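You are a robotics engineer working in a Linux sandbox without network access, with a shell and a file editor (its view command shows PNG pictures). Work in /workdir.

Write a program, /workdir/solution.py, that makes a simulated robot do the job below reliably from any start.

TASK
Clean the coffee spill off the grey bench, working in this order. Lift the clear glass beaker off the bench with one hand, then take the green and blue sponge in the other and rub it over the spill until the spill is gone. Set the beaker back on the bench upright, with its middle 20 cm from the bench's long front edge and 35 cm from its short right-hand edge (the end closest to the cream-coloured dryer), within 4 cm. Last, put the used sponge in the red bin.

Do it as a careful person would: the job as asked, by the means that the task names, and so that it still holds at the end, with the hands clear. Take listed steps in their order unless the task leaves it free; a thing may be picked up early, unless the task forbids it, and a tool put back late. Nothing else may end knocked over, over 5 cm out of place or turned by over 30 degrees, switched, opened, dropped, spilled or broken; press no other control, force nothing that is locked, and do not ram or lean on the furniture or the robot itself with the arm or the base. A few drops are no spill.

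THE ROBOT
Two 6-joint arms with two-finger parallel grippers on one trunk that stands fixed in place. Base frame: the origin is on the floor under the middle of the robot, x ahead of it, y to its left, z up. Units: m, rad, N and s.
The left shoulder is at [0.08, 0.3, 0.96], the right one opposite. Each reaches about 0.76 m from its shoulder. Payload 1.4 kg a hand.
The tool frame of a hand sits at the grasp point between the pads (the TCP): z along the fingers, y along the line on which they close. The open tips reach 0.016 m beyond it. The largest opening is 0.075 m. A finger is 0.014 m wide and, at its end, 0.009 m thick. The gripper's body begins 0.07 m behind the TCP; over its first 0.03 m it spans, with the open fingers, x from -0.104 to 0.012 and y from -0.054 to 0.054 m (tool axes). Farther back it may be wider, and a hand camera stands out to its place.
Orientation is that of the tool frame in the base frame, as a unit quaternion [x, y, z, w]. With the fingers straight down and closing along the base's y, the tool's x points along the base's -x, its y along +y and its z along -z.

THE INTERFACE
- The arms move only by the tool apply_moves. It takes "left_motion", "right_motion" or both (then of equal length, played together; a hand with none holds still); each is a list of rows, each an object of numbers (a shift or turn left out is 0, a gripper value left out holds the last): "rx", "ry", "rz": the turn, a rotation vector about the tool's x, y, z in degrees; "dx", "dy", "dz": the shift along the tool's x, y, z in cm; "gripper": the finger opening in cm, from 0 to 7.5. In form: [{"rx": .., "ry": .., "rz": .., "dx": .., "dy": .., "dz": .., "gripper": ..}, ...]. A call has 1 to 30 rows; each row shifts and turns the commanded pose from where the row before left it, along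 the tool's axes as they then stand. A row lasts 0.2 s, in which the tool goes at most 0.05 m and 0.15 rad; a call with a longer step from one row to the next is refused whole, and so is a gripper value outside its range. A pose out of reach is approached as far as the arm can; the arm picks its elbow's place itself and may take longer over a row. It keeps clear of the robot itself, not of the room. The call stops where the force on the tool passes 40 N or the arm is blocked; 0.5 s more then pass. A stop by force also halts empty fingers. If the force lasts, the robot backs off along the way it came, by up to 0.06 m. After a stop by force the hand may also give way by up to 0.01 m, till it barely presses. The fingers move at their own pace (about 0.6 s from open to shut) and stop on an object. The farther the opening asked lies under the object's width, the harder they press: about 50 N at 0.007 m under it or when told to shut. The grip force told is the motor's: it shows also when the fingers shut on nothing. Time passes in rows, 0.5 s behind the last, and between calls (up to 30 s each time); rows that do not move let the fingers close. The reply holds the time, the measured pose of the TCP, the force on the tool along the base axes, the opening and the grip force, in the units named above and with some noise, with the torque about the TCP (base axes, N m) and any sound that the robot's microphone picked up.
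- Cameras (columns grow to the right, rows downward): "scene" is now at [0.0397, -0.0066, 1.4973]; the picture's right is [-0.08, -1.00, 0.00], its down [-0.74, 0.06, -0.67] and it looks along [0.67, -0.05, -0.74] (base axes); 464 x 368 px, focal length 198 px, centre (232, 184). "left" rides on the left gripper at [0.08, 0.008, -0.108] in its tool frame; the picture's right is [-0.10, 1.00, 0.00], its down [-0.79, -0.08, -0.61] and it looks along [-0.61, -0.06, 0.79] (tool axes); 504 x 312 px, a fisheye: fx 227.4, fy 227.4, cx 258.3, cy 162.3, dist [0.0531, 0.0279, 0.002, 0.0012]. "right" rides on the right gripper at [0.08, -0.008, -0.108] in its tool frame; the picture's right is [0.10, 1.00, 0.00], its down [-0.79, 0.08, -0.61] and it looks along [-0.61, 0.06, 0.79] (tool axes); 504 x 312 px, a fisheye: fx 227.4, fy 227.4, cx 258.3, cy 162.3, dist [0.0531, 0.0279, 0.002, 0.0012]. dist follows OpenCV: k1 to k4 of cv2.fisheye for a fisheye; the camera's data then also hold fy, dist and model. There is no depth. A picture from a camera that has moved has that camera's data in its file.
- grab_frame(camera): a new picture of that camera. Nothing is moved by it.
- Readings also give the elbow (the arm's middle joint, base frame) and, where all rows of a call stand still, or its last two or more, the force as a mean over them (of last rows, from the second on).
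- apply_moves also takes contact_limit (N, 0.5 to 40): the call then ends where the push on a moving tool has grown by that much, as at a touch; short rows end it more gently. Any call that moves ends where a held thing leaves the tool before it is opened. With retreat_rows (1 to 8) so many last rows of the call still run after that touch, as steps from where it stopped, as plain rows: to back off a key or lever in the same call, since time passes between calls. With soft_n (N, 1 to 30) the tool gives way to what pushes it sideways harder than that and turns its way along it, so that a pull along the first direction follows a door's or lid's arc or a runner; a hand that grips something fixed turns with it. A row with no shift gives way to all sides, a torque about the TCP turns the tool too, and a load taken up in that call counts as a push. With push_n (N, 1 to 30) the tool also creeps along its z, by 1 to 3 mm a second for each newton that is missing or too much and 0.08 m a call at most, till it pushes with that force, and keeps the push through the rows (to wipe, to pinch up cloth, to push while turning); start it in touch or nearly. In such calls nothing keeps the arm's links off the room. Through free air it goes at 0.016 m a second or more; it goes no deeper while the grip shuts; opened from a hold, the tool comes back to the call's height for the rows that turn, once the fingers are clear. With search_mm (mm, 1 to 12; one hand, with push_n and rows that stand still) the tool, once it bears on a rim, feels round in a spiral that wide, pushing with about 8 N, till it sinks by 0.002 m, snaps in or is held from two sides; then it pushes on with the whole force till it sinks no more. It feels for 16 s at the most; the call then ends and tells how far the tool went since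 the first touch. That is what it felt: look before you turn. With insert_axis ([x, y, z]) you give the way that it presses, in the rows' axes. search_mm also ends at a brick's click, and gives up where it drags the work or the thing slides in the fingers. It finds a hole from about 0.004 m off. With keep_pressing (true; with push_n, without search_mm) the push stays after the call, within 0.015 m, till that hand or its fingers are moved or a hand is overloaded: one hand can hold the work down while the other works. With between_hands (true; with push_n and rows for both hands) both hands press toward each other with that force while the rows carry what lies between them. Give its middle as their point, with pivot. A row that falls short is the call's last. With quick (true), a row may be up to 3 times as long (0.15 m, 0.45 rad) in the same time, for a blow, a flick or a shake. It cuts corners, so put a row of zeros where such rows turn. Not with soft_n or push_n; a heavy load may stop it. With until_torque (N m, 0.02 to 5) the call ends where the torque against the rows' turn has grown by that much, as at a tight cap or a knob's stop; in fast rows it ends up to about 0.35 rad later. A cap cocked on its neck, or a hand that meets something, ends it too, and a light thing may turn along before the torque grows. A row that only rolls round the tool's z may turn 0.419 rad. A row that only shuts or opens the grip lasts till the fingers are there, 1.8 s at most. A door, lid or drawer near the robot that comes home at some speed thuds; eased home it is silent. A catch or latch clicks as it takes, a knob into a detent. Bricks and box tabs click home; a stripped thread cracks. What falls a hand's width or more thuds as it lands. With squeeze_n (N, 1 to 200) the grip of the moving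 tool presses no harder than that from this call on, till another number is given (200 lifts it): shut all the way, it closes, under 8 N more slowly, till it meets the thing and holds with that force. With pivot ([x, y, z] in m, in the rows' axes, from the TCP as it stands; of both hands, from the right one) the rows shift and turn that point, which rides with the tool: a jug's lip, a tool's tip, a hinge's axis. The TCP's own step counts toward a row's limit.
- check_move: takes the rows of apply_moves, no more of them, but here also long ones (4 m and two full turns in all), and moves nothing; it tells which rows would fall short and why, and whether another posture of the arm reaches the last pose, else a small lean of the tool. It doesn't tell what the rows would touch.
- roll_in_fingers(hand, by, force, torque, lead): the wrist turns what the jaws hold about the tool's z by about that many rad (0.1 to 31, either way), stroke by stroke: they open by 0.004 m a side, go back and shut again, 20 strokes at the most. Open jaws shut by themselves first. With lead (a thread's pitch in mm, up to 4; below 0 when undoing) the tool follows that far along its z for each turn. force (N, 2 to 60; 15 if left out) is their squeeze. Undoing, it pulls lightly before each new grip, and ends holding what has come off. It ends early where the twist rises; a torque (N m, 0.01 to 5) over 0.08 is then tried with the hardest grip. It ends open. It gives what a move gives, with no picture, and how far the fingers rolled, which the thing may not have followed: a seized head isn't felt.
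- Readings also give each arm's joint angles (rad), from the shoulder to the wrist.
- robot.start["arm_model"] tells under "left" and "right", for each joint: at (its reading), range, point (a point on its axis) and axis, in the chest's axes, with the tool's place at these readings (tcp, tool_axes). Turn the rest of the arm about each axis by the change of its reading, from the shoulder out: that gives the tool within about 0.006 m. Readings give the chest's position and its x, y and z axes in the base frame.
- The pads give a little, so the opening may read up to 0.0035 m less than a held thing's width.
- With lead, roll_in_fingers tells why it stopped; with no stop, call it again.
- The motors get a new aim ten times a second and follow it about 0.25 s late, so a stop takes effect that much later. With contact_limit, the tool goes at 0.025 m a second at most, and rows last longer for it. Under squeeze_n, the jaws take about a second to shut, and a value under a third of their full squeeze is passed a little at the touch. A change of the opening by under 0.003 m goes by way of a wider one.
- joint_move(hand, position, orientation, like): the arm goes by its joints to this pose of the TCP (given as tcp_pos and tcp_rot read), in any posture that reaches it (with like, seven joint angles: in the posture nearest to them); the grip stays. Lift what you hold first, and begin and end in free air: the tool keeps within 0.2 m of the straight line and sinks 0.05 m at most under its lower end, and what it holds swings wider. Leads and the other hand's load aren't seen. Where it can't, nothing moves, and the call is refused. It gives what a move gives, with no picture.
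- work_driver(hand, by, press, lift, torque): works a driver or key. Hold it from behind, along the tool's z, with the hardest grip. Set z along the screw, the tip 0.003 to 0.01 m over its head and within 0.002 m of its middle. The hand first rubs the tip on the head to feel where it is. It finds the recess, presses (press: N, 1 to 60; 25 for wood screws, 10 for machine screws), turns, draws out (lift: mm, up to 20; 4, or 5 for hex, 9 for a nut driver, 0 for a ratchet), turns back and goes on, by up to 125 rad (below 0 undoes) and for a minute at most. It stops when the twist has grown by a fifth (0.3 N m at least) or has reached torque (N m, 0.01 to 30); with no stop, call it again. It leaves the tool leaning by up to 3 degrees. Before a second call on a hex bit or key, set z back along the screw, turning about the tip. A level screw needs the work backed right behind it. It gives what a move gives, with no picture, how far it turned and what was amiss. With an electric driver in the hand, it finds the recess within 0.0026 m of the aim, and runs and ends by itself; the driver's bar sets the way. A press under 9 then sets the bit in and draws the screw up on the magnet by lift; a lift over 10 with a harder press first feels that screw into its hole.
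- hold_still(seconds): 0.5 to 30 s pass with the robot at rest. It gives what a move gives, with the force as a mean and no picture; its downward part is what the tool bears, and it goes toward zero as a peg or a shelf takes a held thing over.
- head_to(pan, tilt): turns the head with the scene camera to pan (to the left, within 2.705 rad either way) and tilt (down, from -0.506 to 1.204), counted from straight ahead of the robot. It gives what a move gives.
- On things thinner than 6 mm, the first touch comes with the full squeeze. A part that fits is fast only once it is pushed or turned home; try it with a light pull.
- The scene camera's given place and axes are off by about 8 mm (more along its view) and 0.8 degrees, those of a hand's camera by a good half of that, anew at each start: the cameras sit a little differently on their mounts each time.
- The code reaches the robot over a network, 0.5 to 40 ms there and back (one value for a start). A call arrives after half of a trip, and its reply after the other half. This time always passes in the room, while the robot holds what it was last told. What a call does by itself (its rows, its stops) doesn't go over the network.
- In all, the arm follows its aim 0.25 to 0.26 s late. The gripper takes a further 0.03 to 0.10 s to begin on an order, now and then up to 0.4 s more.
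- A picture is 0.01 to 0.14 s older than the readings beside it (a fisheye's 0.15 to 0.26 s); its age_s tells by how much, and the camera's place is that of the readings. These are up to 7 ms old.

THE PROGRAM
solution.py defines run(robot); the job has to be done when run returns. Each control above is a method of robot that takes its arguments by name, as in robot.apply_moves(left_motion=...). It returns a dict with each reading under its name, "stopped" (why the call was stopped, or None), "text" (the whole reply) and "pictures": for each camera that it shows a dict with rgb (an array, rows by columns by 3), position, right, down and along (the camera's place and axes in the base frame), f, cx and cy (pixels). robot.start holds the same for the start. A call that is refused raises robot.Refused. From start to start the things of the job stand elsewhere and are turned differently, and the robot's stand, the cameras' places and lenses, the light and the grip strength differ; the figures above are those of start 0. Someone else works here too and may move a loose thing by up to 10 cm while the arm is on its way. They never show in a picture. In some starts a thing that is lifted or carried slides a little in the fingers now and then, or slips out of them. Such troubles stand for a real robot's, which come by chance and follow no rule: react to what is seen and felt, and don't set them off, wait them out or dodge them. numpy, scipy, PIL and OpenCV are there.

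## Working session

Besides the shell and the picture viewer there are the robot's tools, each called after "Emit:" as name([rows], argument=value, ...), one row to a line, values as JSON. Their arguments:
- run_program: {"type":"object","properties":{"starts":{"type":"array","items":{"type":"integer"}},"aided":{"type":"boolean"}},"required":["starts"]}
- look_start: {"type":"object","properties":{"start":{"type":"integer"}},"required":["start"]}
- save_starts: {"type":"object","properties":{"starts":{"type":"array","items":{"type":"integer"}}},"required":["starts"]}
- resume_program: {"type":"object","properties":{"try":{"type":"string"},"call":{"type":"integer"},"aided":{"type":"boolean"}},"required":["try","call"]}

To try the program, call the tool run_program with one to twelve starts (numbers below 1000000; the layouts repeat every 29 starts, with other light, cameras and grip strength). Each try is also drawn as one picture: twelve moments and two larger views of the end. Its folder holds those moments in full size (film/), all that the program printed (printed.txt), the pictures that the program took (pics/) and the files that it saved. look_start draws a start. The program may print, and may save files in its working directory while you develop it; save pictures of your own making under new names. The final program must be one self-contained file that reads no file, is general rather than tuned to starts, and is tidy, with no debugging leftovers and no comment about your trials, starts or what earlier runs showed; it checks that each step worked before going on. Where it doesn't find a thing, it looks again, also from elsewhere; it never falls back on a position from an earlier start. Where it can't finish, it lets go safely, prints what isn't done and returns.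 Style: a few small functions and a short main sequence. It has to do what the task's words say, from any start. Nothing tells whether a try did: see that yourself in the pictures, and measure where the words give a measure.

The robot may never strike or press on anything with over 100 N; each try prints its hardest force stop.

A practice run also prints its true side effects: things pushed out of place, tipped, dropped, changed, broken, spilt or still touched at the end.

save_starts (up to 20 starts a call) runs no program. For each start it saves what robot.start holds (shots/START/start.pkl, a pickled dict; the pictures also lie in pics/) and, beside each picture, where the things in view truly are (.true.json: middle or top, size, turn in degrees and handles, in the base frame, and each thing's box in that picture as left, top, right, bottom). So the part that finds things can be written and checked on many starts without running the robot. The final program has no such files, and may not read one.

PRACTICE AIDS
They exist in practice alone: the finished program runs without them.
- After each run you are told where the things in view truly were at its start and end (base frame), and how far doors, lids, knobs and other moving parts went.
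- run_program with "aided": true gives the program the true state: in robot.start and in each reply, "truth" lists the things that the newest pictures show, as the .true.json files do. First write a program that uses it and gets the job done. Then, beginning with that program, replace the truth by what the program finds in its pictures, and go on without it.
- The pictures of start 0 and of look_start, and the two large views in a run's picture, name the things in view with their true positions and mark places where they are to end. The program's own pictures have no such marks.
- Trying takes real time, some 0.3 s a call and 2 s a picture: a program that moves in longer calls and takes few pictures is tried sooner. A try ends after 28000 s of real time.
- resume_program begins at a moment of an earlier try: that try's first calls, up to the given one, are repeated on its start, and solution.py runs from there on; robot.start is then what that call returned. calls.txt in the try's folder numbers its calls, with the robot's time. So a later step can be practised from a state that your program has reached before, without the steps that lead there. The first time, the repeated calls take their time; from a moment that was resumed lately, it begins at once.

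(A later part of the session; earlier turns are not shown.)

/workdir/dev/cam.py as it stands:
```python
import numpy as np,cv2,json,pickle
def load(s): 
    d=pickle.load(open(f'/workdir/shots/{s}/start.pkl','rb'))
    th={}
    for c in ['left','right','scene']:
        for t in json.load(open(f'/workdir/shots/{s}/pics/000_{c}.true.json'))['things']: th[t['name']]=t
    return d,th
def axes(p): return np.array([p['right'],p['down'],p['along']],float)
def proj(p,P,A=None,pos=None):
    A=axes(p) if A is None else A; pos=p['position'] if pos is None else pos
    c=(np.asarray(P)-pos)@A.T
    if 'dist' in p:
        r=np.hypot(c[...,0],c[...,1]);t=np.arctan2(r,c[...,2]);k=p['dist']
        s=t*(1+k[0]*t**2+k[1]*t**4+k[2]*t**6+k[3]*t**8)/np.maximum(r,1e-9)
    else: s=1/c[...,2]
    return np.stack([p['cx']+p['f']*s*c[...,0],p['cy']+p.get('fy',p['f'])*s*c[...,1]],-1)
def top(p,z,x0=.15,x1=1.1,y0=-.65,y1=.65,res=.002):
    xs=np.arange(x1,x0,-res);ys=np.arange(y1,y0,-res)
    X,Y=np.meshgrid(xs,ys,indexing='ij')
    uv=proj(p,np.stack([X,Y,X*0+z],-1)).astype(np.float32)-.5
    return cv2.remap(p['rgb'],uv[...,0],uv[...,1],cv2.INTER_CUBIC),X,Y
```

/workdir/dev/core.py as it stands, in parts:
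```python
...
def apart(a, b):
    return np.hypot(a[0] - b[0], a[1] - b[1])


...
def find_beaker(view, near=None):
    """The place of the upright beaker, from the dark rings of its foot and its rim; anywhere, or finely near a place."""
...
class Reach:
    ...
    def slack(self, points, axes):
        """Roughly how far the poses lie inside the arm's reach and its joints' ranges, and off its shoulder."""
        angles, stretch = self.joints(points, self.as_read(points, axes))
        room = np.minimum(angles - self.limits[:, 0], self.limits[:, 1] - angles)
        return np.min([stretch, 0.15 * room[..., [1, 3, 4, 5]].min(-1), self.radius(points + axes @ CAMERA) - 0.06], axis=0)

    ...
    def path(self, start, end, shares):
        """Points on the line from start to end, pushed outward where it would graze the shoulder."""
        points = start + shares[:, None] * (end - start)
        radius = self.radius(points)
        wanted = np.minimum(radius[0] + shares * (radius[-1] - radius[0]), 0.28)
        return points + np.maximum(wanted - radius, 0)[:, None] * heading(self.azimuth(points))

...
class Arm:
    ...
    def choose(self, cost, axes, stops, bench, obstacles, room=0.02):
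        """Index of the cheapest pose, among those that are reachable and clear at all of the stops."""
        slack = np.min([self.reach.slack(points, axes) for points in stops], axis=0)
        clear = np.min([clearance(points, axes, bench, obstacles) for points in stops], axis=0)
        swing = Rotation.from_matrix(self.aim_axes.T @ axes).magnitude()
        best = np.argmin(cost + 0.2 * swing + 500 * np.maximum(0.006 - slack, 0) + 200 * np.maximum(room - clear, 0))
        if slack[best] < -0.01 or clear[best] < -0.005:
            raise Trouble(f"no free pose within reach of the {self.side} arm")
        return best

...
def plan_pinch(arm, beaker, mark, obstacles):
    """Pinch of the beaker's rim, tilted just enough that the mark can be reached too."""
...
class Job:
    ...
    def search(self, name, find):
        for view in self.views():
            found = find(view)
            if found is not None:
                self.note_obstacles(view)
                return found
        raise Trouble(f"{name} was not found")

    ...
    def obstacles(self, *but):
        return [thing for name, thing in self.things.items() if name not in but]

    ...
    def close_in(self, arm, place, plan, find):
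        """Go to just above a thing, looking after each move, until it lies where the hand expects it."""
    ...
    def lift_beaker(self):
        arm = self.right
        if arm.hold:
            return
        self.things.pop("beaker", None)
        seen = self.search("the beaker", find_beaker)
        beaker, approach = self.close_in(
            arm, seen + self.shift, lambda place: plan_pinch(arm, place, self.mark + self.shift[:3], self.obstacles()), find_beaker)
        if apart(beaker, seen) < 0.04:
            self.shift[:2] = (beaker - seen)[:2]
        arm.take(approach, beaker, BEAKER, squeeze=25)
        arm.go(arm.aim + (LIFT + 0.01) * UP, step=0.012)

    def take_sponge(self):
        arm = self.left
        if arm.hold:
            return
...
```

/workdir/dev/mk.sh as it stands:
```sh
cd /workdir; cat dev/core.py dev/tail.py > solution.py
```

```bash
cd /workdir && python3 - <<'E'
p='dev/core.py';s=open(p).read()
def rep(a,b):
    global s
    assert s.count(a)==1,(a,s.count(a));s=s.replace(a,b)
rep('''if slack[best] < -0.01 or''','''if slack[best] < -0.02 or''')
rep('''        seen = self.search("the beaker", find_beaker)
        beaker, approach = self.close_in(
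            arm, seen + self.shift, lambda place: plan_pinch(arm, place, self.mark + self.shift[:3], self.obstacles()), find_beaker)
        if apart(beaker, seen) < 0.04:
            self.shift[:2] = (beaker - seen)[:2]
''','''        seen = self.search("the beaker", find_beaker)

        def find(view, near):
            place = find_beaker(view, near)
            if place is not None and apart(place, seen) < 0.04:
                self.shift[:2] = (place - seen)[:2]
            return place

        beaker, approach = self.close_in(
            arm, seen + self.shift, lambda place: plan_pinch(arm, place, self.mark + self.shift[:3], self.obstacles()), find)
''')
open(p,'w').write(s)
E
cat > dev/rep.py <<'E'
"""short report of runs: python3 dev/rep.py 019"""
import sys,glob,pickle,re,json,numpy as np
sys.path.insert(0,'/workdir/dev')
from cam import load
def goal(s):
    k=s%29;k=44 if k==15 else k
    d,th=load(k)
    if 'pass bin' in th:return np.array(th['pass bin']['centre'][:2])-[.16,.617]
    if 'alcohol spray bottle' in th:return np.array(th['alcohol spray bottle']['centre'][:2])-[.17,-.27]
for pat in sys.argv[1:]:
  for r in sorted(glob.glob(f'/workdir/runs/{pat}*')):
    s=int(r.split('start')[1]);t=open(r+'/printed.txt').read()
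    print(r[14:],'layout',s%29,'goal',goal(s),'stains',re.findall(r'find_stains (\d+)',t),[l[:110] for l in t.split('\n') if re.match('[a-zA-Z]',l) and not l.startswith('shift')])
    try:L=pickle.load(open(r+'/log.pkl','rb'))
    except Exception: continue
    print('    elbow min L %.2f R %.2f'%tuple(min(l[h+'_joint angles'][3] for l in L) for h in('left','right')),'sounds',[(i,x) for i,l in enumerate(L) if l['call']!='grab_frame' for x in l.get('text','').split('\n') if re.search('sound|heard|thud|microph',x)][:6])
E
sh dev/mk.sh; python3 dev/rep.py 018
```

```text
018_start1 layout 1 goal [ 0.38  -0.052] stains ['1320', '0', '0'] []
    elbow min L 0.91 R 1.61 sounds []
018_start11 layout 11 goal [ 0.58  -0.102] stains ['1392', '0', '0'] ['bin_sponge: no free pose within reach of the left arm', 'bin_sponge: no free pose within reach of the left arm', 'bin_sponge: no free pose within reach of the left arm', 'bin_sponge: no free pose within reach of the left arm', 'bin_sponge: no free pose within reach of the left arm', 'Not done: putting the sponge in the red bin']
    elbow min L 0.79 R 0.81 sounds []
018_start16 layout 16 goal [ 0.58  -0.202] stains ['1556', '0', '0'] []
    elbow min L 0.79 R 1.02 sounds []
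018_start25 layout 25 goal [0.58 0.  ] stains ['1397', '0', '0'] ["wipe: the right hand's camera does not show what it went for"]
    elbow min L 0.80 R 1.07 sounds []
018_start4 layout 4 goal [ 0.58  -0.202] stains ['1509', '0', '0'] []
    elbow min L 0.79 R 0.92 sounds []
```

Emit:
run_program(starts=[40,54,41,38,52,53,56,37,55,57,46,48], aided=true)

```text
start 40: the program ran to its end; ended at 180 s after 89 calls; force stops 0; side effects: none; picture: runs/019_start40/film.png
truly, at the start (base frame, m): lab beaker middle [0.409, -0.286, 0.847], turned -83.0 degrees; sponge middle [0.456, 0.018, 0.816]; check bench top top [0.8, 0.775, 0.8], turned -90.0 degrees; reject bin middle [0.782, 0.219, 0.825], turned -13.0 degrees; pass bin middle [0.74, 0.515, 0.825], turned -90.0 degrees
truly, at the end (base frame, m): lab beaker middle [0.581, -0.1, 0.847], turned -57.0 degrees; sponge middle [0.791, 0.215, 0.82]; reject bin middle [0.782, 0.219, 0.825], turned -12.0 degrees
truly, parts that move: alcohol spray bottle trigger turns from 0 (shut) to 20 (open) degrees: -0 at the start, -0 to -0 on the way, -0 at the end; dryer drawer slides from 0 (shut) to 160 (open) mm: 0 at the start, 0 to 0 on the way, 0 at the end; dryer heat switch turns from 0 (shut) to 90 (open) degrees: 0 at the start, 0 to 0 on the way, 0 at the end; dryer power switch turns from 0 (shut) to 90 (open) degrees: 0 at the start, 0 to 0 on the way, 0 at the end; press ram slides from 0 (shut) to 31 (open) mm: -0 at the start, -0 to -0 on the way, -0 at the end; press lever turns from 0 (shut) to 65 (open) degrees: -0 at the start, -0 to -0 on the way, -0 at the end; parts scale tare button slides from 0 (shut) to 2 (open) mm: -0 at the start, -0 to -0 on the way, -0 at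 the end
   TRUE lab beaker [0.581, -0.1, 0.847] -57.0 0
        TRUE sponge [0.523, 0.469, 0.894] None None ('held', array([34., 19., -6.]), 'read-true', array([-3., -9., -4.]))
       find_beaker [ 0.578 -0.102  0.8    0.   ]
 77 bin_sponge>search>views grab_frame {'camera': 'scene'}
       find_bin [ 0.7854  0.2178  0.8    77.1288]
       find_bin [ 0.7854  0.2178  0.8    77.1288]
       find_bottle [ 0.7597 -0.3526  0.8     0.    ]
       plan_drop [0.7642 0.1946 0.9077] az 24 tilt 75.0 roll -75 slack 0.017
 78 t161.7 bin_sponge>close_in>go l n21 tcp [0.7358 0.1458 0.9403] err [1. 3. 3.] w 0.0427 g 4.1 F [-12.7, 5.0, -0.1] 
 80 bin_sponge>close_in>look grab_frame {'camera': 'left'}
        TRUE sponge [0.751, 0.183, 0.954] None None ('held', array([15., 38., 13.]), 'read-true', array([  5., -10., -16.]))
       find_lean [-2.2 -4.7 -1.4]
       find_bin [ 0.7985  0.2171  0.779  77.1758]
       plan_drop [0.7749 0.1928 0.8866] az 16 tilt 75.0 roll -75 slack 0.016
 81 t165.9 bin_sponge>close_in>go l n8 tcp [0.7734 0.1926 0.8969] err [-1. -0.  0.] w 0.0427 g 3.3 F [-7.3, 1.4, 0.9] 
 83 bin_sponge>close_in>look grab_frame {'camera': 'left'}
        TRUE sponge [0.789, 0.224, 0.913] None None ('held', array([16., 31., 16.]), 'read-true', array([  8.,  -7., -19.]))
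       find_lean [-1.5 -5.1 -1.7]
       find_bin [ 0.8008  0.2175  0.7772 76.8878]
 84 t168.9 bin_sponge>settle>go l n5 tcp [0.778  0.1926 0.884 ] err [-1. -1. -1.] w 0.0427 g 4.3 F [-6.9, 1.0, 1.7] 
 85 t170.3 bin_sponge>release>set_jaws l n3 tcp [0.7791 0.1927 0.8865] err [ 1. -1.  2.] w 0.0747 g 0.1 F [-7.2, 0.7, -0.3] 
 86 t172.2 persist>bin_sponge>go l n7 tcp [0.7804 0.1924 0.9225] err [  2.  -1. -12.] w 0.0747 g 0.0 F [4.9, -1.3, -2.3] 
 87 t173.8 park>rise>go l n5 tcp [0.7788 0.1928 0.9342] err [  0.  -1. -16.] w 0.0747 g 0.2 F [-0.6, -1.1, -2.5] 
 88 t179.5 bin_sponge>park>go l n26 tcp [0.2024 0.5793 0.9798] err [ 2. -1. -0.] w 0.0747 g 0.1 F [1.2, 0.2, -0.9] 
 89 bin_sponge>search>views grab_frame {'camera': 'scene'}
        TRUE sponge [0.791, 0.215, 0.82] None None
        TRUE reject bin [0.782, 0.219, 0.825] -12.0 0
       find_bin [ 0.7848  0.2171  0.8    77.4021]
       find_filled_bin [ 0.7848  0.2171  0.8    77.4021]
       find_bin [ 0.7848  0.2171  0.8    77.4021]
       find_bottle [ 0.7597 -0.3571  0.8     0.    ]
shift [-0.001  0.004  0.     0.   ] mounts [array([-0.0011, -0.0011,  0.0016]), array([-0.0018,  0.0012, -0.004 ])] lean [-0.7514 -5.2846 -1.7189] [ 1.7668  1.6733 -3.7242]

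start 54: the program ran to its end; ended at 180 s after 89 calls; force stops 0; side effects: none; picture: runs/019_start54/film.png
truly, at the start (base frame, m): lab beaker middle [0.42, -0.224, 0.847], turned 124.0 degrees; sponge middle [0.427, 0.235, 0.816]; check bench top top [0.8, 0.875, 0.8], turned -90.0 degrees; reject bin middle [0.596, 0.292, 0.825], turned 84.0 degrees; antistatic brush middle [0.629, -0.1, 0.817], turned -20.0 degrees; alcohol spray bottle middle [0.75, -0.27, 0.912], turned 110.0 degrees
truly, at the end (base frame, m): lab beaker middle [0.567, 0.005, 0.847], turned 126.0 degrees; sponge middle [0.597, 0.291, 0.82]; reject bin middle [0.596, 0.292, 0.825], turned 83.0 degrees
truly, parts that move: alcohol spray bottle trigger turns from 0 (shut) to 20 (open) degrees: -0 at the start, -0 to -0 on the way, -0 at the end; dryer drawer slides from 0 (shut) to 160 (open) mm: 0 at the start, 0 to 0 on the way, 0 at the end; dryer heat switch turns from 0 (shut) to 90 (open) degrees: 0 at the start, 0 to 0 on the way, 0 at the end; dryer start button slides from 0 (shut) to 4 (open) mm: -0 at the start, -0 to -0 on the way, -0 at the end; dryer power switch turns from 0 (shut) to 90 (open) degrees: 0 at the start, 0 to 0 on the way, 0 at the end; press ram slides from 0 (shut) to 31 (open) mm: -0 at the start, -0 to -0 on the way, -0 at the end; press lever turns from 0 (shut) to 65 (open) degrees: -0 at the start, -0 to -0 on the way, -0 at the end
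[ 15.,   7., -10.]), 'read-true', array([-2., -3.,  1.]))
       find_beaker [ 0.55  -0.002  0.8    0.   ]
 76 bin_sponge>search>views grab_frame {'camera': 'scene'}
       find_bin [ 0.581   0.2811  0.8    -3.0528]
       find_bin [ 0.581   0.2811  0.8    -3.0528]
       find_bottle [ 0.7575 -0.2471  0.8     0.    ]
       plan_drop [0.5744 0.2842 0.8788] az -2 tilt 30.0 roll -0 slack 0.051
 77 t162.2 bin_sponge>close_in>go l n11 tcp [0.5169 0.2878 0.9284] err [-2.  2. -2.] w 0.0526 g 3.7 F [-3.0, 0.7, -2.2] 
 78 t163.5 bin_sponge>close_in>go l n4 tcp [0.5189 0.2873 0.9204] err [-0.  1.  6.] w 0.0526 g 4.1 F [0.7, -0.1, 2.0] 
 80 bin_sponge>close_in>look grab_frame {'camera': 'left'}
        TRUE sponge [0.534, 0.288, 0.911] None None ('held', array([15.,  1., -9.]), 'read-true', array([-2., -2.,  1.]))
       find_lean [-1.6 -1.6 -0.6]
       find_bin [ 0.6013  0.2891  0.7944 -7.1571]
       plan_drop [0.5879 0.2918 0.8732] az -9 tilt 30.0 roll 0 slack 0.039
 81 t167.9 bin_sponge>close_in>go l n9 tcp [0.5875 0.2903 0.8911] err [-0. -1.  2.] w 0.0526 g 3.2 F [-8.0, -0.5, 0.1] 
 83 bin_sponge>close_in>look grab_frame {'camera': 'left'}
        TRUE sponge [0.602, 0.288, 0.881] None None ('held', array([ 14.,  -2., -10.]), 'read-true', array([-1., -0.,  1.]))
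       find_lean [-1.9 -1.7 -1.1]
       find_bin [  0.6007   0.2904   0.7947 172.2116]
 84 t171.1 bin_sponge>settle>go l n6 tcp [0.5873 0.2945 0.878 ] err [-0. -0.  7.] w 0.0526 g 3.8 F [-0.2, -0.4, 0.4] 
 85 t172.4 bin_sponge>release>set_jaws l n3 tcp [0.5873 0.2945 0.8769] err [-0. -0.  5.] w 0.0750 g 0.0 F [-1.9, -0.4, 0.8] 
 86 t174.3 persist>bin_sponge>go l n7 tcp [0.5873 0.295  0.9151] err [-0.  0. -6.] w 0.0750 g 0.0 F [-1.7, 0.7, -1.8] 
 87 t175.8 park>rise>go l n5 tcp [0.5887 0.295  0.9483] err [ 1.  0. -2.] w 0.0750 g 0.0 F [-4.2, -0.3, -2.8] 
 88 t180.2 bin_sponge>park>go l n19 tcp [0.2011 0.5792 0.9801] err [ 1. -1.  0.] w 0.0750 g 0.1 F [-1.7, -3.0, -1.4] 
 89 bin_sponge>search>views grab_frame {'camera': 'scene'}
        TRUE sponge [0.597, 0.291, 0.82] None None
        TRUE reject bin [0.596, 0.292, 0.825] 83.0 0
       find_bin [ 0.5812  0.2814  0.8    -3.1391]
       find_filled_bin [ 0.5812  0.2814  0.8    -3.1391]
       find_bin [ 0.5812  0.2814  0.8    -3.1391]
       find_bottle [ 0.7575 -0.2471  0.8     0.    ]
shift [0.007 0.002 0.    0.   ] mounts [array([-0.0086,  0.0042,  0.0089]), array([-0.0052,  0.0015,  0.0085])] lean [-1.8434 -1.6865 -1.1459] [-3.8937 -2.6154  3.1513]

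start 41: the program ran to its end; ended at 190 s after 109 calls; force stops 0; side effects: beaker tipped; beaker was dropped, not set down; picture: runs/019_start41/film.png
truly, at the start (base frame, m): lab beaker middle [0.409, -0.236, 0.847], turned -175.0 degrees; sponge middle [0.489, 0.086, 0.816]; reject bin middle [0.758, 0.191, 0.825], turned 17.0 degrees; antistatic brush middle [0.684, -0.2, 0.817], turned -20.0 degrees; pass bin middle [0.74, 0.515, 0.825], turned -90.0 degrees; alcohol spray bottle middle [0.75, -0.37, 0.912], turned 110.0 degrees
truly, at the end (base frame, m): lab beaker middle [0.543, -0.21, 0.833], turned 162.0 degrees; sponge middle [0.489, 0.086, 0.816]; check bench top top [0.8, 0.775, 0.8], turned -90.0 degrees; reject bin middle [0.758, 0.191, 0.825], turned 17.0 degrees
truly, parts that move: alcohol spray bottle trigger turns from 0 (shut) to 20 (open) degrees: -0 at the start, -0 to -0 on the way, -0 at the end
8)], 'orientation': [np.float64(-0.4625804418766167), np.float64(0.8760773605576038), np.float64(0.09733479580285868), np.float64(0.09504593961696726)], 'like': [-1.058, 0.066, 0.0, 1.745, 1.061, 1.627, -0.101]}
 90 t157.3 back_off>release>set_jaws r n3 tcp [ 0.1996 -0.5784  0.9795] err [-0.  2. -0.] w 0.0400 g 0.0 F [-0.8, 3.5, -1.8] 
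 91 t158.8 back_off>park>go r n4 tcp [ 0.1996 -0.5785  0.9796] err [-0.  1. -0.] w 0.0751 g 0.2 F [-1.3, 2.4, -1.3] 
 92 persist>back_off>renew_aim joint_move {'hand': 'right', 'position': [np.float64(0.2), np.float64(-0.58), np.float64(0.98)], 'orientation': [np.float64(0.5224607075262927), np.float64(0.8437997510409757), np.float64(-0.044097431370021915), np.float64(0.11442117715213124)], 'like': [-1.133, 0.094, 0.0, 1.716, 1.093, 1.515, -0.021]}
 93 lift_beaker>search>views grab_frame {'camera': 'scene'}
       find_beaker None
 94 lift_beaker>search>views head_to {'pan': -0.3, 'tilt': 0.9}
 95 lift_beaker>search>views grab_frame {'camera': 'scene'}
 96 lift_beaker>search>views head_to {'pan': 0, 'tilt': 0.9}
       find_beaker None
 97 lift_beaker>search>views head_to {'pan': 0.3, 'tilt': 0.9}
 98 lift_beaker>search>views grab_frame {'camera': 'scene'}
 99 lift_beaker>search>views head_to {'pan': 0, 'tilt': 0.9}
       find_beaker None
100 t170.0 search>views>go l n21 tcp [0.4187 0.1533 1.0406] err [-1.  3.  1.] w 0.0749 g 0.0 F [-2.0, 2.1, 0.1] 
102 search>views>look grab_frame {'camera': 'left'}
       find_lean [-4.3  2.   7.2]
103 t176.1 views>park>go l n21 tcp [0.1997 0.5765 0.9803] err [-0. -3.  0.] w 0.0749 g 0.1 F [-2.4, -2.4, -1.6] 
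       find_beaker None
104 t181.0 search>views>go r n21 tcp [ 0.4201 -0.1518  1.0418] err [ 0. -2.  2.] w 0.0751 g 0.0 F [-3.7, -1.5, -3.6] 
106 search>views>look grab_frame {'camera': 'right'}
       find_lean [-1.7 -2.1 -0.3]
107 t187.0 views>park>go r n21 tcp [ 0.2005 -0.5774  0.9789] err [ 1.  3. -1.] w 0.0751 g 0.0 F [0.5, -0.5, 1.5] 
       find_beaker None
wipe: the beaker was not found
108 t188.5 let_go>park>go l n4 tcp [0.1998 0.5774 0.9804] err [-0. -3.  0.] w 0.0749 g 0.0 F [-1.0, -1.8, -1.4] 
109 t189.8 let_go>park>go r n4 tcp [ 0.2005 -0.5782  0.9789] err [ 1.  2. -1.] w 0.0751 g 0.2 F [-0.5, 1.3, -0.1] 
Not done: wiping up the spill; setting the beaker on its mark; putting the sponge in the red bin
shift [ 0.    -0.003  0.     0.   ] mounts [array([-0.0048, -0.0015,  0.0063]), array([-0.002 , -0.0038, -0.0012])] lean [-4.7376  0.2164  7.162 ] [-2.3197 -1.2625 -0.2865]

start 38: the program ran to its end; ended at 192 s after 94 calls; force stops 0; side effects: none; picture: runs/019_start38/film.png
truly, at the start (base frame, m): lab beaker middle [0.561, -0.063, 0.847], turned 1.0 degrees; sponge middle [0.427, 0.358, 0.816]; reject bin middle [0.66, 0.131, 0.825], turned 2.0 degrees; alcohol spray bottle middle [0.65, -0.27, 0.912], turned 110.0 degrees; alcohol spray bottle trigger middle [0.66, -0.299, 0.98], turned to -0.0 degrees (shut 0.0, open 20.0); antistatic brush middle [0.675, -0.1, 0.817], turned -20.0 degrees; pass bin middle [0.64, 0.615, 0.825], turned -90.0 degrees
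truly, at the end (base frame, m): lab beaker middle [0.49, -0.008, 0.847], turned 4.0 degrees; sponge middle [0.651, 0.114, 0.82]; check bench top top [0.7, 0.875, 0.8], turned -90.0 degrees; reject bin middle [0.66, 0.131, 0.825], turned 2.0 degrees
truly, parts that move: alcohol spray bottle trigger turns from 0 (shut) to 20 (open) degrees: -0 at the start, -0 to -0 on the way, -0 at the end; dryer power switch turns from 0 (shut) to 90 (open) degrees: 0 at the start, 0 to 0 on the way, 0 at the end; dryer start button slides from 0 (shut) to 4 (open) mm: -0 at the start, -0 to -0 on the way, -0 at the end; dryer heat switch turns from 0 (shut) to 90 (open) degrees: 0 at the start, 0 to 0 on the way, 0 at the end; dryer drawer slides from 0 (shut) to 160 (open) mm: 0 at the start, 0 to 0 on the way, 0 at the end; parts scale tare button slides from 0 (shut) to 2 (open) mm: -0 at the start, -0 to -0 on the way, -0 at the end; press ram slides from 0 (shut) to 31 (open) mm: -0 at the start, -0 to -0 on the way, -0 at the end; press lever turns from 0 (shut) to 65 (open) degrees: -0 at the start, -0 to -0 on the way, -0 at the end
cene'}
       find_bin [ 0.6725  0.1259  0.8    92.2626]
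       find_bin [ 0.6725  0.1259  0.8    92.2626]
       find_bottle [ 0.6692 -0.2504  0.8     0.    ]
       plan_drop [0.6651 0.1424 0.8957] az -53 tilt 50.0 roll 37 slack 0.016
 80 t169.1 bin_sponge>close_in>go l n24 tcp [0.6502 0.2046 0.9328] err [-0.  5.  3.] w 0.0498 g 3.9 F [-8.6, 0.8, -1.4] 
 82 bin_sponge>close_in>look grab_frame {'camera': 'left'}
        TRUE sponge [0.659, 0.183, 0.926] None None ('held', array([  9., -22.,  -7.]), 'read-true', array([-1.,  5.,  1.]))
       find_lean [ 1.  -2.3 -0.6]
       find_bin [ 0.6621  0.1281  0.7964 92.4661]
       plan_drop [0.6558 0.1455 0.8902] az -61 tilt 55.0 roll 30 slack 0.019
 83 t173.6 bin_sponge>close_in>go l n7 tcp [0.6544 0.1513 0.9103] err [-1.  6.  3.] w 0.0498 g 3.6 F [-5.3, 0.5, -0.5] 
 84 t174.9 close_in>settle>go l n4 tcp [0.6557 0.1451 0.9074] err [-2.  5.  3.] w 0.0498 g 3.9 F [-6.1, 1.5, -0.1] 
 86 bin_sponge>close_in>look grab_frame {'camera': 'left'}
        TRUE sponge [0.662, 0.122, 0.902] None None ('held', array([  6., -23.,  -5.]), 'read-true', array([-0.,  6.,  2.]))
       find_lean [ 1.  -2.7 -1.4]
       find_bin [ 0.6623  0.1294  0.7964 91.5739]
 87 t178.3 bin_sponge>settle>go l n6 tcp [0.6581 0.1446 0.895 ] err [1. 3. 8.] w 0.0498 g 3.5 F [-1.0, 0.6, 1.9] 
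 88 t179.6 bin_sponge>settle>go l n4 tcp [0.6562 0.1455 0.8878] err [0. 2. 5.] w 0.0498 g 3.7 F [1.6, -0.4, 2.0] 
 89 t180.9 bin_sponge>release>set_jaws l n3 tcp [0.6562 0.146  0.8866] err [0. 3. 4.] w 0.0748 g 0.0 F [1.7, -1.0, 0.7] 
 90 t182.9 persist>bin_sponge>go l n7 tcp [0.655  0.1456 0.9211] err [ -1.   2. -12.] w 0.0748 g 0.0 F [1.0, -0.4, -1.5] 
 91 t184.4 park>rise>go l n5 tcp [0.6564 0.1445 0.9416] err [ 1.  1. -8.] w 0.0748 g 0.1 F [-7.1, 0.7, -3.8] 
 92 t190.9 bin_sponge>park>go l n30 tcp [0.2056 0.5752 0.9797] err [ 6. -5. -0.] w 0.0748 g 0.0 F [-0.7, -3.2, -1.6] 
 93 t191.9 bin_sponge>park>go l n2 tcp [0.2009 0.5799 0.9797] err [ 1. -0. -0.] w 0.0748 g 0.1 F [-1.6, -5.0, -2.2] 
 94 bin_sponge>search>views grab_frame {'camera': 'scene'}
        TRUE sponge [0.651, 0.114, 0.82] None None
       find_bin [ 0.6728  0.1256  0.8    92.2493]
       find_filled_bin [ 0.6728  0.1256  0.8    92.2493]
       find_bin [ 0.6728  0.1256  0.8    92.2493]
       find_bottle [ 0.6639 -0.2497  0.8     0.    ]
shift [0. 0. 0. 0.] mounts [array([-0.0029, -0.0013,  0.0104]), array([ 0.0017, -0.0032, -0.001 ])] lean [ 1.6914 -2.3453 -1.4324] [-1.0361  1.7962  5.4431]

start 52: the program ran to its end; ended at 185 s after 89 calls; force stops 0; side effects: none; picture: runs/019_start52/film.png
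truly, at the start (base frame, m): lab beaker middle [0.484, -0.36, 0.847], turned -178.0 degrees; sponge middle [0.36, 0.155, 0.816]; reject bin middle [0.563, 0.273, 0.825], turned 33.0 degrees; pass bin middle [0.64, 0.515, 0.825], turned -90.0 degrees; alcohol spray bottle middle [0.65, -0.37, 0.912], turned 110.0 degrees; antistatic brush middle [0.567, -0.2, 0.817], turned -20.0 degrees
truly, at the end (base frame, m): lab beaker middle [0.476, -0.089, 0.847], turned -143.0 degrees; sponge middle [0.569, 0.271, 0.82]; check bench top top [0.7, 0.775, 0.8], turned -90.0 degrees; reject bin middle [0.563, 0.273, 0.825], turned 33.0 degrees; press ram middle [0.635, 0.681, 0.968], slid to -0.0 (shut 0.0, open 0.031)
truly, parts that move: press lever turns from 0 (shut) to 65 (open) degrees: -0 at the start, -0 to -0 on the way, -0 at the end; press ram slides from 0 (shut) to 31 (open) mm: -0 at the start, -0 to -0 on the way, -0 at the end; alcohol spray bottle trigger turns from 0 (shut) to 20 (open) degrees: -0 at the start, -0 to -0 on the way, -0 at the end; dryer start button slides from 0 (shut) to 4 (open) mm: -0 at the start, -0 to -0 on the way, -0 at the end; dryer drawer slides from 0 (shut) to 160 (open) mm: 0 at the start, 0 to 0 on the way, 0 at the end; dryer heat switch turns from 0 (shut) to 90 (open) degrees: 0 at the start, 0 to 0 on the way, 0 at the end; dryer power switch turns from 0 (shut) to 90 (open) degrees: 0 at the start, 0 to 0 on the way, 0 at the end; parts scale tare button slides from 0 (shut) to 2 (open) mm: -0 at the start, -0 to -0 on the way, -0 at the end
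 0.453, 0.895] None None ('held', array([ 20.,   1., -25.]), 'read-true', array([-6.,  5., 14.]))
       find_beaker [ 0.482 -0.09   0.8    0.   ]
 76 bin_sponge>search>views grab_frame {'camera': 'scene'}
       find_bin [  0.5735   0.2768   0.8    123.4757]
       find_bin [  0.5735   0.2768   0.8    123.4757]
       find_bottle [ 0.6721 -0.358   0.8     0.    ]
       plan_drop [0.5541 0.2934 0.8813] az -62 tilt 30.0 roll -8 slack 0.040
 77 t165.8 bin_sponge>close_in>go l n18 tcp [0.524  0.3429 0.9323] err [-0.  3.  2.] w 0.0497 g 4.3 F [-5.5, -1.2, -1.0] 
 78 t167.2 bin_sponge>close_in>go l n4 tcp [0.5247 0.3429 0.9247] err [1. 3. 6.] w 0.0497 g 4.3 F [0.0, -0.4, 1.4] 
 80 bin_sponge>close_in>look grab_frame {'camera': 'left'}
        TRUE sponge [0.533, 0.326, 0.904] None None ('held', array([  8., -17., -21.]), 'read-true', array([-1.,  4.,  9.]))
       find_lean [-2.2  3.6  1.4]
       find_bin [  0.5663   0.2701   0.8018 123.1592]
       plan_drop [0.5583 0.2824 0.8831] az -56 tilt 30.0 roll 0 slack 0.050
 81 t171.4 bin_sponge>close_in>go l n8 tcp [0.5571 0.283  0.9035] err [-1.  1.  4.] w 0.0497 g 4.4 F [-6.9, 1.6, -1.1] 
 83 bin_sponge>close_in>look grab_frame {'camera': 'left'}
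        TRUE sponge [0.565, 0.269, 0.882] None None ('held', array([  8., -14., -22.]), 'read-true', array([ 0.,  2., 10.]))
       find_lean [-1.5  2.7  1.4]
       find_bin [  0.5677   0.2689   0.803  123.5507]
 84 t174.6 bin_sponge>settle>go l n6 tcp [0.5627 0.2808 0.8871] err [2. 0. 7.] w 0.0497 g 4.4 F [-0.1, 0.7, 1.3] 
 85 t175.9 bin_sponge>release>set_jaws l n3 tcp [0.5624 0.2809 0.8861] err [1. 0. 6.] w 0.0748 g 0.1 F [0.3, 0.3, 0.9] 
 86 t177.9 persist>bin_sponge>go l n7 tcp [0.5614 0.2807 0.9263] err [ 0.  0. -3.] w 0.0748 g 0.0 F [-3.1, 0.3, -1.8] 
 87 t179.4 park>rise>go l n5 tcp [0.562  0.2806 0.9521] err [1. 0. 2.] w 0.0748 g 0.0 F [-6.0, -0.2, -2.0] 
 88 t185.2 bin_sponge>park>go l n26 tcp [0.2022 0.5782 0.9807] err [ 2. -2.  1.] w 0.0748 g 0.0 F [0.8, 1.0, 1.2] 
 89 bin_sponge>search>views grab_frame {'camera': 'scene'}
        TRUE sponge [0.569, 0.271, 0.82] None None
       find_bin [  0.5734   0.2767   0.8    -56.6102]
       find_filled_bin [  0.5734   0.2767   0.8    -56.6102]
       find_bin [  0.5734   0.2767   0.8    -56.6102]
       find_bottle [ 0.6787 -0.3544  0.8     0.    ]
shift [-0.012  0.004  0.     0.   ] mounts [array([0.0043, 0.0014, 0.0009]), array([ 0.0046, -0.0025, -0.0013])] lean [-1.5804  2.6226  1.4324] [-4.3858 -1.7571  2.5783]

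start 53: the program ran to its end; ended at 264 s after 136 calls; force stops 0; side effects: none; picture: runs/019_start53/film.png
truly, at the start (base frame, m): lab beaker middle [0.399, -0.23, 0.847], turned 80.0 degrees; sponge middle [0.408, 0.248, 0.816]; reject bin middle [0.616, 0.283, 0.825], turned -125.0 degrees; antistatic brush middle [0.541, -0.05, 0.817], turned -20.0 degrees; alcohol spray bottle middle [0.7, -0.22, 0.912], turned 110.0 degrees; alcohol spray bottle trigger middle [0.71, -0.249, 0.98], turned to -0.0 degrees (shut 0.0, open 20.0)
truly, at the end (base frame, m): lab beaker middle [0.524, 0.057, 0.847], turned 109.0 degrees; sponge middle [0.617, 0.279, 0.82]; check bench top top [0.75, 0.925, 0.8], turned -90.0 degrees; reject bin middle [0.616, 0.283, 0.825], turned -125.0 degrees
truly, parts that move: alcohol spray bottle trigger turns from 0 (shut) to 20 (open) degrees: -0 at the start, -0 to -0 on the way, -0 at the end; dryer drawer slides from 0 (shut) to 160 (open) mm: 0 at the start, 0 to 0 on the way, 0 at the end; dryer heat switch turns from 0 (shut) to 90 (open) degrees: 0 at the start, 0 to 0 on the way, 0 at the end; dryer start button slides from 0 (shut) to 4 (open) mm: -0 at the start, -0 to -0 on the way, -0 at the end; dryer power switch turns from 0 (shut) to 90 (open) degrees: 0 at the start, 0 to 0 on the way, 0 at the end; parts scale tare button slides from 0 (shut) to 2 (open) mm: -0 at the start, -0 to -0 on the way, -0 at the end
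aker>park>go r n30 tcp [ 0.2005 -0.5778  0.9791] err [ 1.  2. -1.] w 0.0746 g 0.1 F [-0.8, 3.2, -2.3] 
123 set_beaker>search>views grab_frame {'camera': 'scene'}
        TRUE lab beaker [0.524, 0.057, 0.847] 109.0 0
       find_beaker [0.5   0.044 0.8   0.   ]
124 bin_sponge>search>views grab_frame {'camera': 'scene'}
       find_bin [  0.5904   0.2617   0.8    144.8254]
       find_bin [  0.5904   0.2617   0.8    144.8254]
       find_bottle [ 0.6979 -0.1999  0.8     0.    ]
       plan_drop [0.5924 0.2895 0.8779] az -32 tilt 30.0 roll 0 slack 0.049
125 t247.6 bin_sponge>close_in>go l n14 tcp [0.5432 0.3213 0.9307] err [-2.  2.  1.] w 0.0533 g 3.9 F [-8.5, -1.6, -2.4] 
126 t248.9 bin_sponge>close_in>go l n4 tcp [0.545  0.3212 0.9194] err [-0.  2.  5.] w 0.0533 g 3.7 F [2.2, 1.7, 2.0] 
128 bin_sponge>close_in>look grab_frame {'camera': 'left'}
        TRUE sponge [0.562, 0.309, 0.896] None None ('held', array([ 17., -12., -23.]), 'read-true', array([-4.,  3., 15.]))
       find_lean [1.3 4.9 0.6]
       find_bin [  0.6195   0.2806   0.8089 144.6183]
       plan_drop [0.6065 0.2904 0.8869] az -32 tilt 30.0 roll 0 slack 0.033
129 t253.0 bin_sponge>close_in>go l n8 tcp [0.6052 0.2917 0.9058] err [-1.  1.  3.] w 0.0533 g 3.5 F [-7.5, -0.1, -1.8] 
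131 bin_sponge>close_in>look grab_frame {'camera': 'left'}
        TRUE sponge [0.622, 0.28, 0.882] None None ('held', array([ 17., -12., -24.]), 'read-true', array([-4.,  2., 16.]))
       find_lean [1.6 4.9 1.1]
       find_bin [  0.6196   0.2806   0.81   -34.962 ]
132 t256.2 bin_sponge>settle>go l n6 tcp [0.6079 0.2911 0.8921] err [0. 2. 7.] w 0.0533 g 4.0 F [0.2, 0.7, 1.9] 
133 t257.5 bin_sponge>release>set_jaws l n3 tcp [0.6078 0.2911 0.8916] err [-0.  2.  7.] w 0.0752 g 0.1 F [-2.9, 0.7, 0.9] 
134 t259.4 persist>bin_sponge>go l n7 tcp [0.6088 0.2906 0.9399] err [1. 2. 5.] w 0.0752 g 0.1 F [-0.9, 0.9, -0.3] 
135 t264.3 bin_sponge>park>go l n22 tcp [0.201  0.5788 0.9791] err [ 1. -1. -1.] w 0.0752 g 0.0 F [-2.5, -5.2, -2.9] 
136 bin_sponge>search>views grab_frame {'camera': 'scene'}
        TRUE sponge [0.617, 0.279, 0.82] None None
       find_bin [  0.5899   0.2616   0.8    -33.8443]
       find_filled_bin [  0.5899   0.2616   0.8    -33.8443]
       find_bin [  0.5899   0.2616   0.8    -33.8443]
       find_bottle [ 0.6979 -0.2     0.8     0.    ]
shift [0.015 0.018 0.    0.   ] mounts [array([ 0.0037,  0.0034, -0.0019]), array([-0.0025,  0.0033,  0.0004])] lean [1.4795 4.8894 1.1459] [-1.4942  3.2241  0.2865]

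start 56: the program ran to its end; ended at 208 s after 102 calls; force stops 0; side effects: none; picture: runs/019_start56/film.png
truly, at the start (base frame, m): lab beaker middle [0.306, -0.053, 0.847], turned 34.0 degrees; sponge middle [0.434, 0.329, 0.816]; reject bin middle [0.593, 0.294, 0.825], turned -112.0 degrees; alcohol spray bottle middle [0.6, -0.32, 0.912], turned 110.0 degrees; alcohol spray bottle trigger middle [0.61, -0.349, 0.98], turned to -0.0 degrees (shut 0.0, open 20.0); antistatic brush middle [0.57, -0.092, 0.817], turned -20.0 degrees; pass bin middle [0.59, 0.565, 0.825], turned -90.0 degrees; dryer power switch middle [0.78, 0.145, 0.956], turned to 0.0 degrees (shut 0.0, open 90.0); dryer drawer middle [0.765, 0.06, 0.849], slid to 0.0 (shut 0.0, open 0.16)
truly, at the end (base frame, m): lab beaker middle [0.418, -0.061, 0.847], turned 33.0 degrees; sponge middle [0.594, 0.292, 0.82]; check bench top top [0.65, 0.825, 0.8], turned -90.0 degrees; reject bin middle [0.593, 0.294, 0.825], turned -112.0 degrees; press ram middle [0.585, 0.731, 0.968], slid to -0.0 (shut 0.0, open 0.031); pass bin middle [0.59, 0.565, 0.825], turned -90.0 degrees; press lever middle [0.598, 0.69, 1.078], turned to -0.0 degrees (shut 0.0, open 65.0)
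truly, parts that move: alcohol spray bottle trigger turns from 0 (shut) to 20 (open) degrees: -0 at the start, -0 to -0 on the way, -0 at the end; dryer power switch turns from 0 (shut) to 90 (open) degrees: 0 at the start, 0 to 0 on the way, 0 at the end; dryer drawer slides from 0 (shut) to 160 (open) mm: 0 at the start, 0 to 0 on the way, 0 at the end; press ram slides from 0 (shut) to 31 (open) mm: -0 at the start, -0 to -0 on the way, -0 at the end; press lever turns from 0 (shut) to 65 (open) degrees: -0 at the start, -0 to -0 on the way, -0 at the end; dryer start button slides from 0 (shut) to 4 (open) mm: -0 at the start, -0 to -0 on the way, -0 at the end; dryer heat switch turns from 0 (shut) to 90 (open) degrees: 0 at the start, 0 to 0 on the way, 0 at the end; parts scale tare button slides from 0 (shut) to 2 (open) mm: -0 at the start, -0 to -0 on the way, -0 at the end
one None ('held', array([ 17.,   3., -20.]), 'read-true', array([-4.,  5., 11.]))
       find_beaker [ 0.422 -0.062  0.8    0.   ]
 89 bin_sponge>search>views grab_frame {'camera': 'scene'}
       find_bin [  0.5973   0.3064   0.8    158.907 ]
       find_bin [  0.5973   0.3064   0.8    158.907 ]
       find_bottle [ 0.6234 -0.3156  0.8     0.    ]
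       plan_drop [0.5734 0.319  0.8796] az -21 tilt 30.0 roll 0 slack 0.062
 90 t190.3 bin_sponge>close_in>go l n13 tcp [0.5193 0.3418 0.9292] err [-2.  3. -1.] w 0.0502 g 4.2 F [-5.8, -1.2, -1.9] 
 91 t191.6 bin_sponge>close_in>go l n4 tcp [0.5207 0.3413 0.9194] err [-1.  3.  4.] w 0.0502 g 4.4 F [0.2, 1.1, 2.8] 
 93 bin_sponge>close_in>look grab_frame {'camera': 'left'}
        TRUE sponge [0.536, 0.335, 0.9] None None ('held', array([ 15.,  -6., -19.]), 'read-true', array([-1.,  2., 10.]))
       find_lean [-0.4  2.7  2.9]
       find_bin [  0.5998   0.2918   0.8014 -21.6782]
       plan_drop [0.5861 0.297  0.881 ] az -23 tilt 30.0 roll 0 slack 0.049
 94 t195.9 bin_sponge>close_in>go l n9 tcp [0.5853 0.2978 0.8973] err [-1.  1.  0.] w 0.0502 g 4.1 F [-11.4, 0.0, -2.3] 
 96 bin_sponge>close_in>look grab_frame {'camera': 'left'}
        TRUE sponge [0.601, 0.292, 0.877] None None ('held', array([ 15.,  -6., -21.]), 'read-true', array([-1.,  1., 11.]))
       find_lean [-0.4  3.   2. ]
       find_bin [  0.5976   0.2905   0.8033 156.8987]
 97 t198.9 bin_sponge>settle>go l n5 tcp [0.584  0.2965 0.8867] err [-0.  2.  4.] w 0.0502 g 4.1 F [0.9, 1.6, 1.8] 
 98 t200.2 bin_sponge>release>set_jaws l n3 tcp [0.5841 0.2966 0.8846] err [-0.  2.  2.] w 0.0750 g 0.0 F [1.7, 0.1, 0.8] 
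 99 t202.2 persist>bin_sponge>go l n7 tcp [0.5836 0.2964 0.9223] err [ -1.   2. -10.] w 0.0750 g 0.1 F [-0.9, 0.8, -2.4] 
100 t203.7 park>rise>go l n5 tcp [0.5838 0.2964 0.9412] err [-0.  2. -9.] w 0.0750 g 0.0 F [-1.9, 0.1, -3.3] 
101 t208.2 bin_sponge>park>go l n20 tcp [0.2013 0.5785 0.9785] err [ 1. -1. -1.] w 0.0750 g 0.0 F [-0.9, -3.3, -2.3] 
102 bin_sponge>search>views grab_frame {'camera': 'scene'}
        TRUE sponge [0.594, 0.292, 0.82] None None
       find_bin [  0.5973   0.3065   0.8    -21.077 ]
       find_filled_bin [  0.5973   0.3065   0.8    -21.077 ]
       find_bin [  0.5973   0.3065   0.8    -21.077 ]
       find_bottle [ 0.6234 -0.3155  0.8     0.    ]
shift [-0.01   0.008  0.     0.   ] mounts [array([-0.0045,  0.0006,  0.0041]), array([-0.0006, -0.005 ,  0.005 ])] lean [-0.4342  3.0436  2.0054] [-5.5475  0.6512  4.2972]

start 37: the program ran to its end; ended at 181 s after 88 calls; force stops 0; side effects: none; picture: runs/019_start37/film.png
truly, at the start (base frame, m): lab beaker middle [0.436, -0.257, 0.847], turned -78.0 degrees; sponge middle [0.434, 0.194, 0.816]; check bench top top [0.75, 0.825, 0.8], turned -90.0 degrees; reject bin middle [0.701, 0.276, 0.825], turned 9.0 degrees; antistatic brush middle [0.619, -0.15, 0.817], turned -20.0 degrees; alcohol spray bottle middle [0.7, -0.32, 0.912], turned 110.0 degrees; pass bin middle [0.69, 0.565, 0.825], turned -90.0 degrees; alcohol spray bottle trigger middle [0.71, -0.349, 0.98], turned to -0.0 degrees (shut 0.0, open 20.0)
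truly, at the end (base frame, m): lab beaker middle [0.531, -0.053, 0.847], turned -66.0 degrees; sponge middle [0.711, 0.275, 0.82]; check bench top top [0.75, 0.825, 0.8], turned -90.0 degrees; reject bin middle [0.701, 0.276, 0.825], turned 9.0 degrees
truly, parts that move: alcohol spray bottle trigger turns from 0 (shut) to 20 (open) degrees: -0 at the start, -0 to -0 on the way, -0 at the end; dryer drawer slides from 0 (shut) to 160 (open) mm: 0 at the start, 0 to 0 on the way, 0 at the end; dryer heat switch turns from 0 (shut) to 90 (open) degrees: 0 at the start, 0 to 0 on the way, 0 at the end; dryer power switch turns from 0 (shut) to 90 (open) degrees: 0 at the start, 0 to 0 on the way, 0 at the end; parts scale tare button slides from 0 (shut) to 2 (open) mm: -0 at the start, -0 to -0 on the way, -0 at the end; press ram slides from 0 (shut) to 31 (open) mm: -0 at the start, -0 to -0 on the way, -0 at the end; press lever turns from 0 (shut) to 65 (open) degrees: -0 at the start, -0 to -0 on the way, -0 at the end
32 -0.062  0.8    0.   ]
 75 bin_sponge>search>views grab_frame {'camera': 'scene'}
        TRUE sponge [0.476, 0.459, 0.901] None None ('held', array([ 18.,   7., -14.]), 'read-true', array([-5., -1.,  5.]))
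       find_bin [ 0.7049  0.2715  0.8    99.9268]
       find_bin [ 0.7049  0.2715  0.8    99.9268]
       find_bottle [ 0.7172 -0.3102  0.8     0.    ]
       plan_drop [0.6955 0.2962 0.9025] az -31 tilt 45.0 roll 60 slack 0.016
 76 t161.3 bin_sponge>close_in>go l n24 tcp [0.6705 0.3476 0.9335] err [-2.  0.  1.] w 0.0502 g 3.7 F [-13.3, -1.8, -2.4] 
 78 bin_sponge>close_in>look grab_frame {'camera': 'left'}
        TRUE sponge [0.682, 0.334, 0.924] None None ('held', array([ 11., -14., -10.]), 'read-true', array([-3.,  1.,  2.]))
       find_lean [-0.9 -0.6 -1.7]
       find_bin [ 0.7024  0.2693  0.7963 99.8685]
       plan_drop [0.6943 0.2822 0.8988] az -33 tilt 45.0 roll 60 slack 0.017
 79 t165.5 bin_sponge>close_in>go l n8 tcp [0.6917 0.282  0.9097] err [-3. -0.  1.] w 0.0502 g 4.0 F [-7.4, 0.9, 0.0] 
 81 bin_sponge>close_in>look grab_frame {'camera': 'left'}
        TRUE sponge [0.703, 0.268, 0.899] None None ('held', array([ 11., -14., -11.]), 'read-true', array([-3.,  1.,  3.]))
       find_lean [-1.  -0.5 -2. ]
       find_bin [ 0.7021  0.2682  0.7969 99.6555]
 82 t168.4 bin_sponge>settle>go l n5 tcp [0.6951 0.2813 0.9043] err [-1. -0.  6.] w 0.0502 g 4.3 F [-2.5, 1.2, 0.8] 
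 83 t169.7 bin_sponge>settle>go l n4 tcp [0.6952 0.2815 0.9006] err [-0.  0.  6.] w 0.0502 g 4.5 F [-6.7, 0.3, -0.2] 
 84 t172.0 bin_sponge>release>set_jaws l n3 tcp [0.6939 0.2825 0.8998] err [-2.  1.  5.] w 0.0750 g 0.0 F [0.3, 0.7, -0.5] 
 85 t173.9 persist>bin_sponge>go l n7 tcp [0.6959 0.281  0.9445] err [ 0. -0.  0.] w 0.0750 g 0.0 F [-6.0, 0.6, -1.5] 
 86 t180.5 bin_sponge>park>go l n30 tcp [0.2037 0.5746 0.9782] err [ 4. -5. -2.] w 0.0750 g 0.2 F [-1.8, -6.0, -4.0] 
 87 t181.4 bin_sponge>park>go l n2 tcp [0.1998 0.5775 0.9797] err [-0. -2. -0.] w 0.0750 g 0.0 F [-1.9, -4.4, -2.1] 
 88 bin_sponge>search>views grab_frame {'camera': 'scene'}
        TRUE sponge [0.711, 0.275, 0.82] None None
       find_bin [ 0.7052  0.2706  0.8    98.8361]
       find_filled_bin [ 0.7052  0.2706  0.8    98.8361]
       find_bin [ 0.7052  0.2706  0.8    98.8361]
       find_bottle [ 0.7173 -0.3102  0.8     0.    ]
shift [-0.001  0.012  0.     0.   ] mounts [array([-0.0001,  0.001 ,  0.    ]), array([ 0.0023,  0.0028, -0.001 ])] lean [-0.9637 -0.5063 -2.0054] [-0.14    1.7776  1.4324]

start 55: the program ran to its end; ended at 182 s after 90 calls; force stops 0; side effects: none; picture: runs/019_start55/film.png
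truly, at the start (base frame, m): lab beaker middle [0.398, -0.273, 0.847], turned 126.0 degrees; sponge middle [0.489, 0.244, 0.816]; reject bin middle [0.745, 0.267, 0.825], turned 49.0 degrees; alcohol spray bottle middle [0.7, -0.32, 0.912], turned 110.0 degrees; pass bin middle [0.69, 0.565, 0.825], turned -90.0 degrees; alcohol spray bottle trigger middle [0.71, -0.349, 0.98], turned to -0.0 degrees (shut 0.0, open 20.0)
truly, at the end (base frame, m): lab beaker middle [0.543, -0.051, 0.847], turned 154.0 degrees; sponge middle [0.761, 0.257, 0.82]; check bench top top [0.75, 0.825, 0.8], turned -90.0 degrees; reject bin middle [0.745, 0.267, 0.825], turned 49.0 degrees
truly, parts that move: alcohol spray bottle trigger turns from 0 (shut) to 20 (open) degrees: -0 at the start, -0 to -0 on the way, -0 at the end; dryer power switch turns from 0 (shut) to 90 (open) degrees: 0 at the start, 0 to 0 on the way, 0 at the end; dryer drawer slides from 0 (shut) to 160 (open) mm: 0 at the start, 0 to 0 on the way, 0 at the end; dryer heat switch turns from 0 (shut) to 90 (open) degrees: 0 at the start, 0 to 0 on the way, 0 at the end; press ram slides from 0 (shut) to 31 (open) mm: -0 at the start, -0 to -0 on the way, -0 at the end; press lever turns from 0 (shut) to 65 (open) degrees: -0 at the start, -0 to -0 on the way, -0 at the end; parts scale tare button slides from 0 (shut) to 2 (open) mm: -0 at the start, -0 to -0 on the way, -0 at the end
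ker>search>views grab_frame {'camera': 'scene'}
        TRUE lab beaker [0.543, -0.051, 0.847] 154.0 0
        TRUE sponge [0.483, 0.459, 0.899] None None ('held', array([ 18.,   7., -14.]), 'read-true', array([-4., -2.,  4.]))
       find_beaker [ 0.544 -0.036  0.8    0.   ]
 78 bin_sponge>search>views grab_frame {'camera': 'scene'}
       find_bin [  0.7571   0.2885   0.8    -40.0939]
       find_bin [  0.7571   0.2885   0.8    -40.0939]
       find_bottle [ 0.7162 -0.2853  0.8     0.    ]
       plan_drop [0.7425 0.2983 0.8784] az -31 tilt 70.0 roll 7 slack 0.018
 79 t163.6 bin_sponge>close_in>go l n17 tcp [0.6929 0.3331 0.9296] err [-3.  1. -0.] w 0.0500 g 4.0 F [-5.9, -0.8, -0.6] 
 81 bin_sponge>close_in>look grab_frame {'camera': 'left'}
        TRUE sponge [0.709, 0.324, 0.932] None None ('held', array([16., -9.,  2.]), 'read-true', array([-1., -1., -1.]))
       find_lean [-2.2  0.9  0. ]
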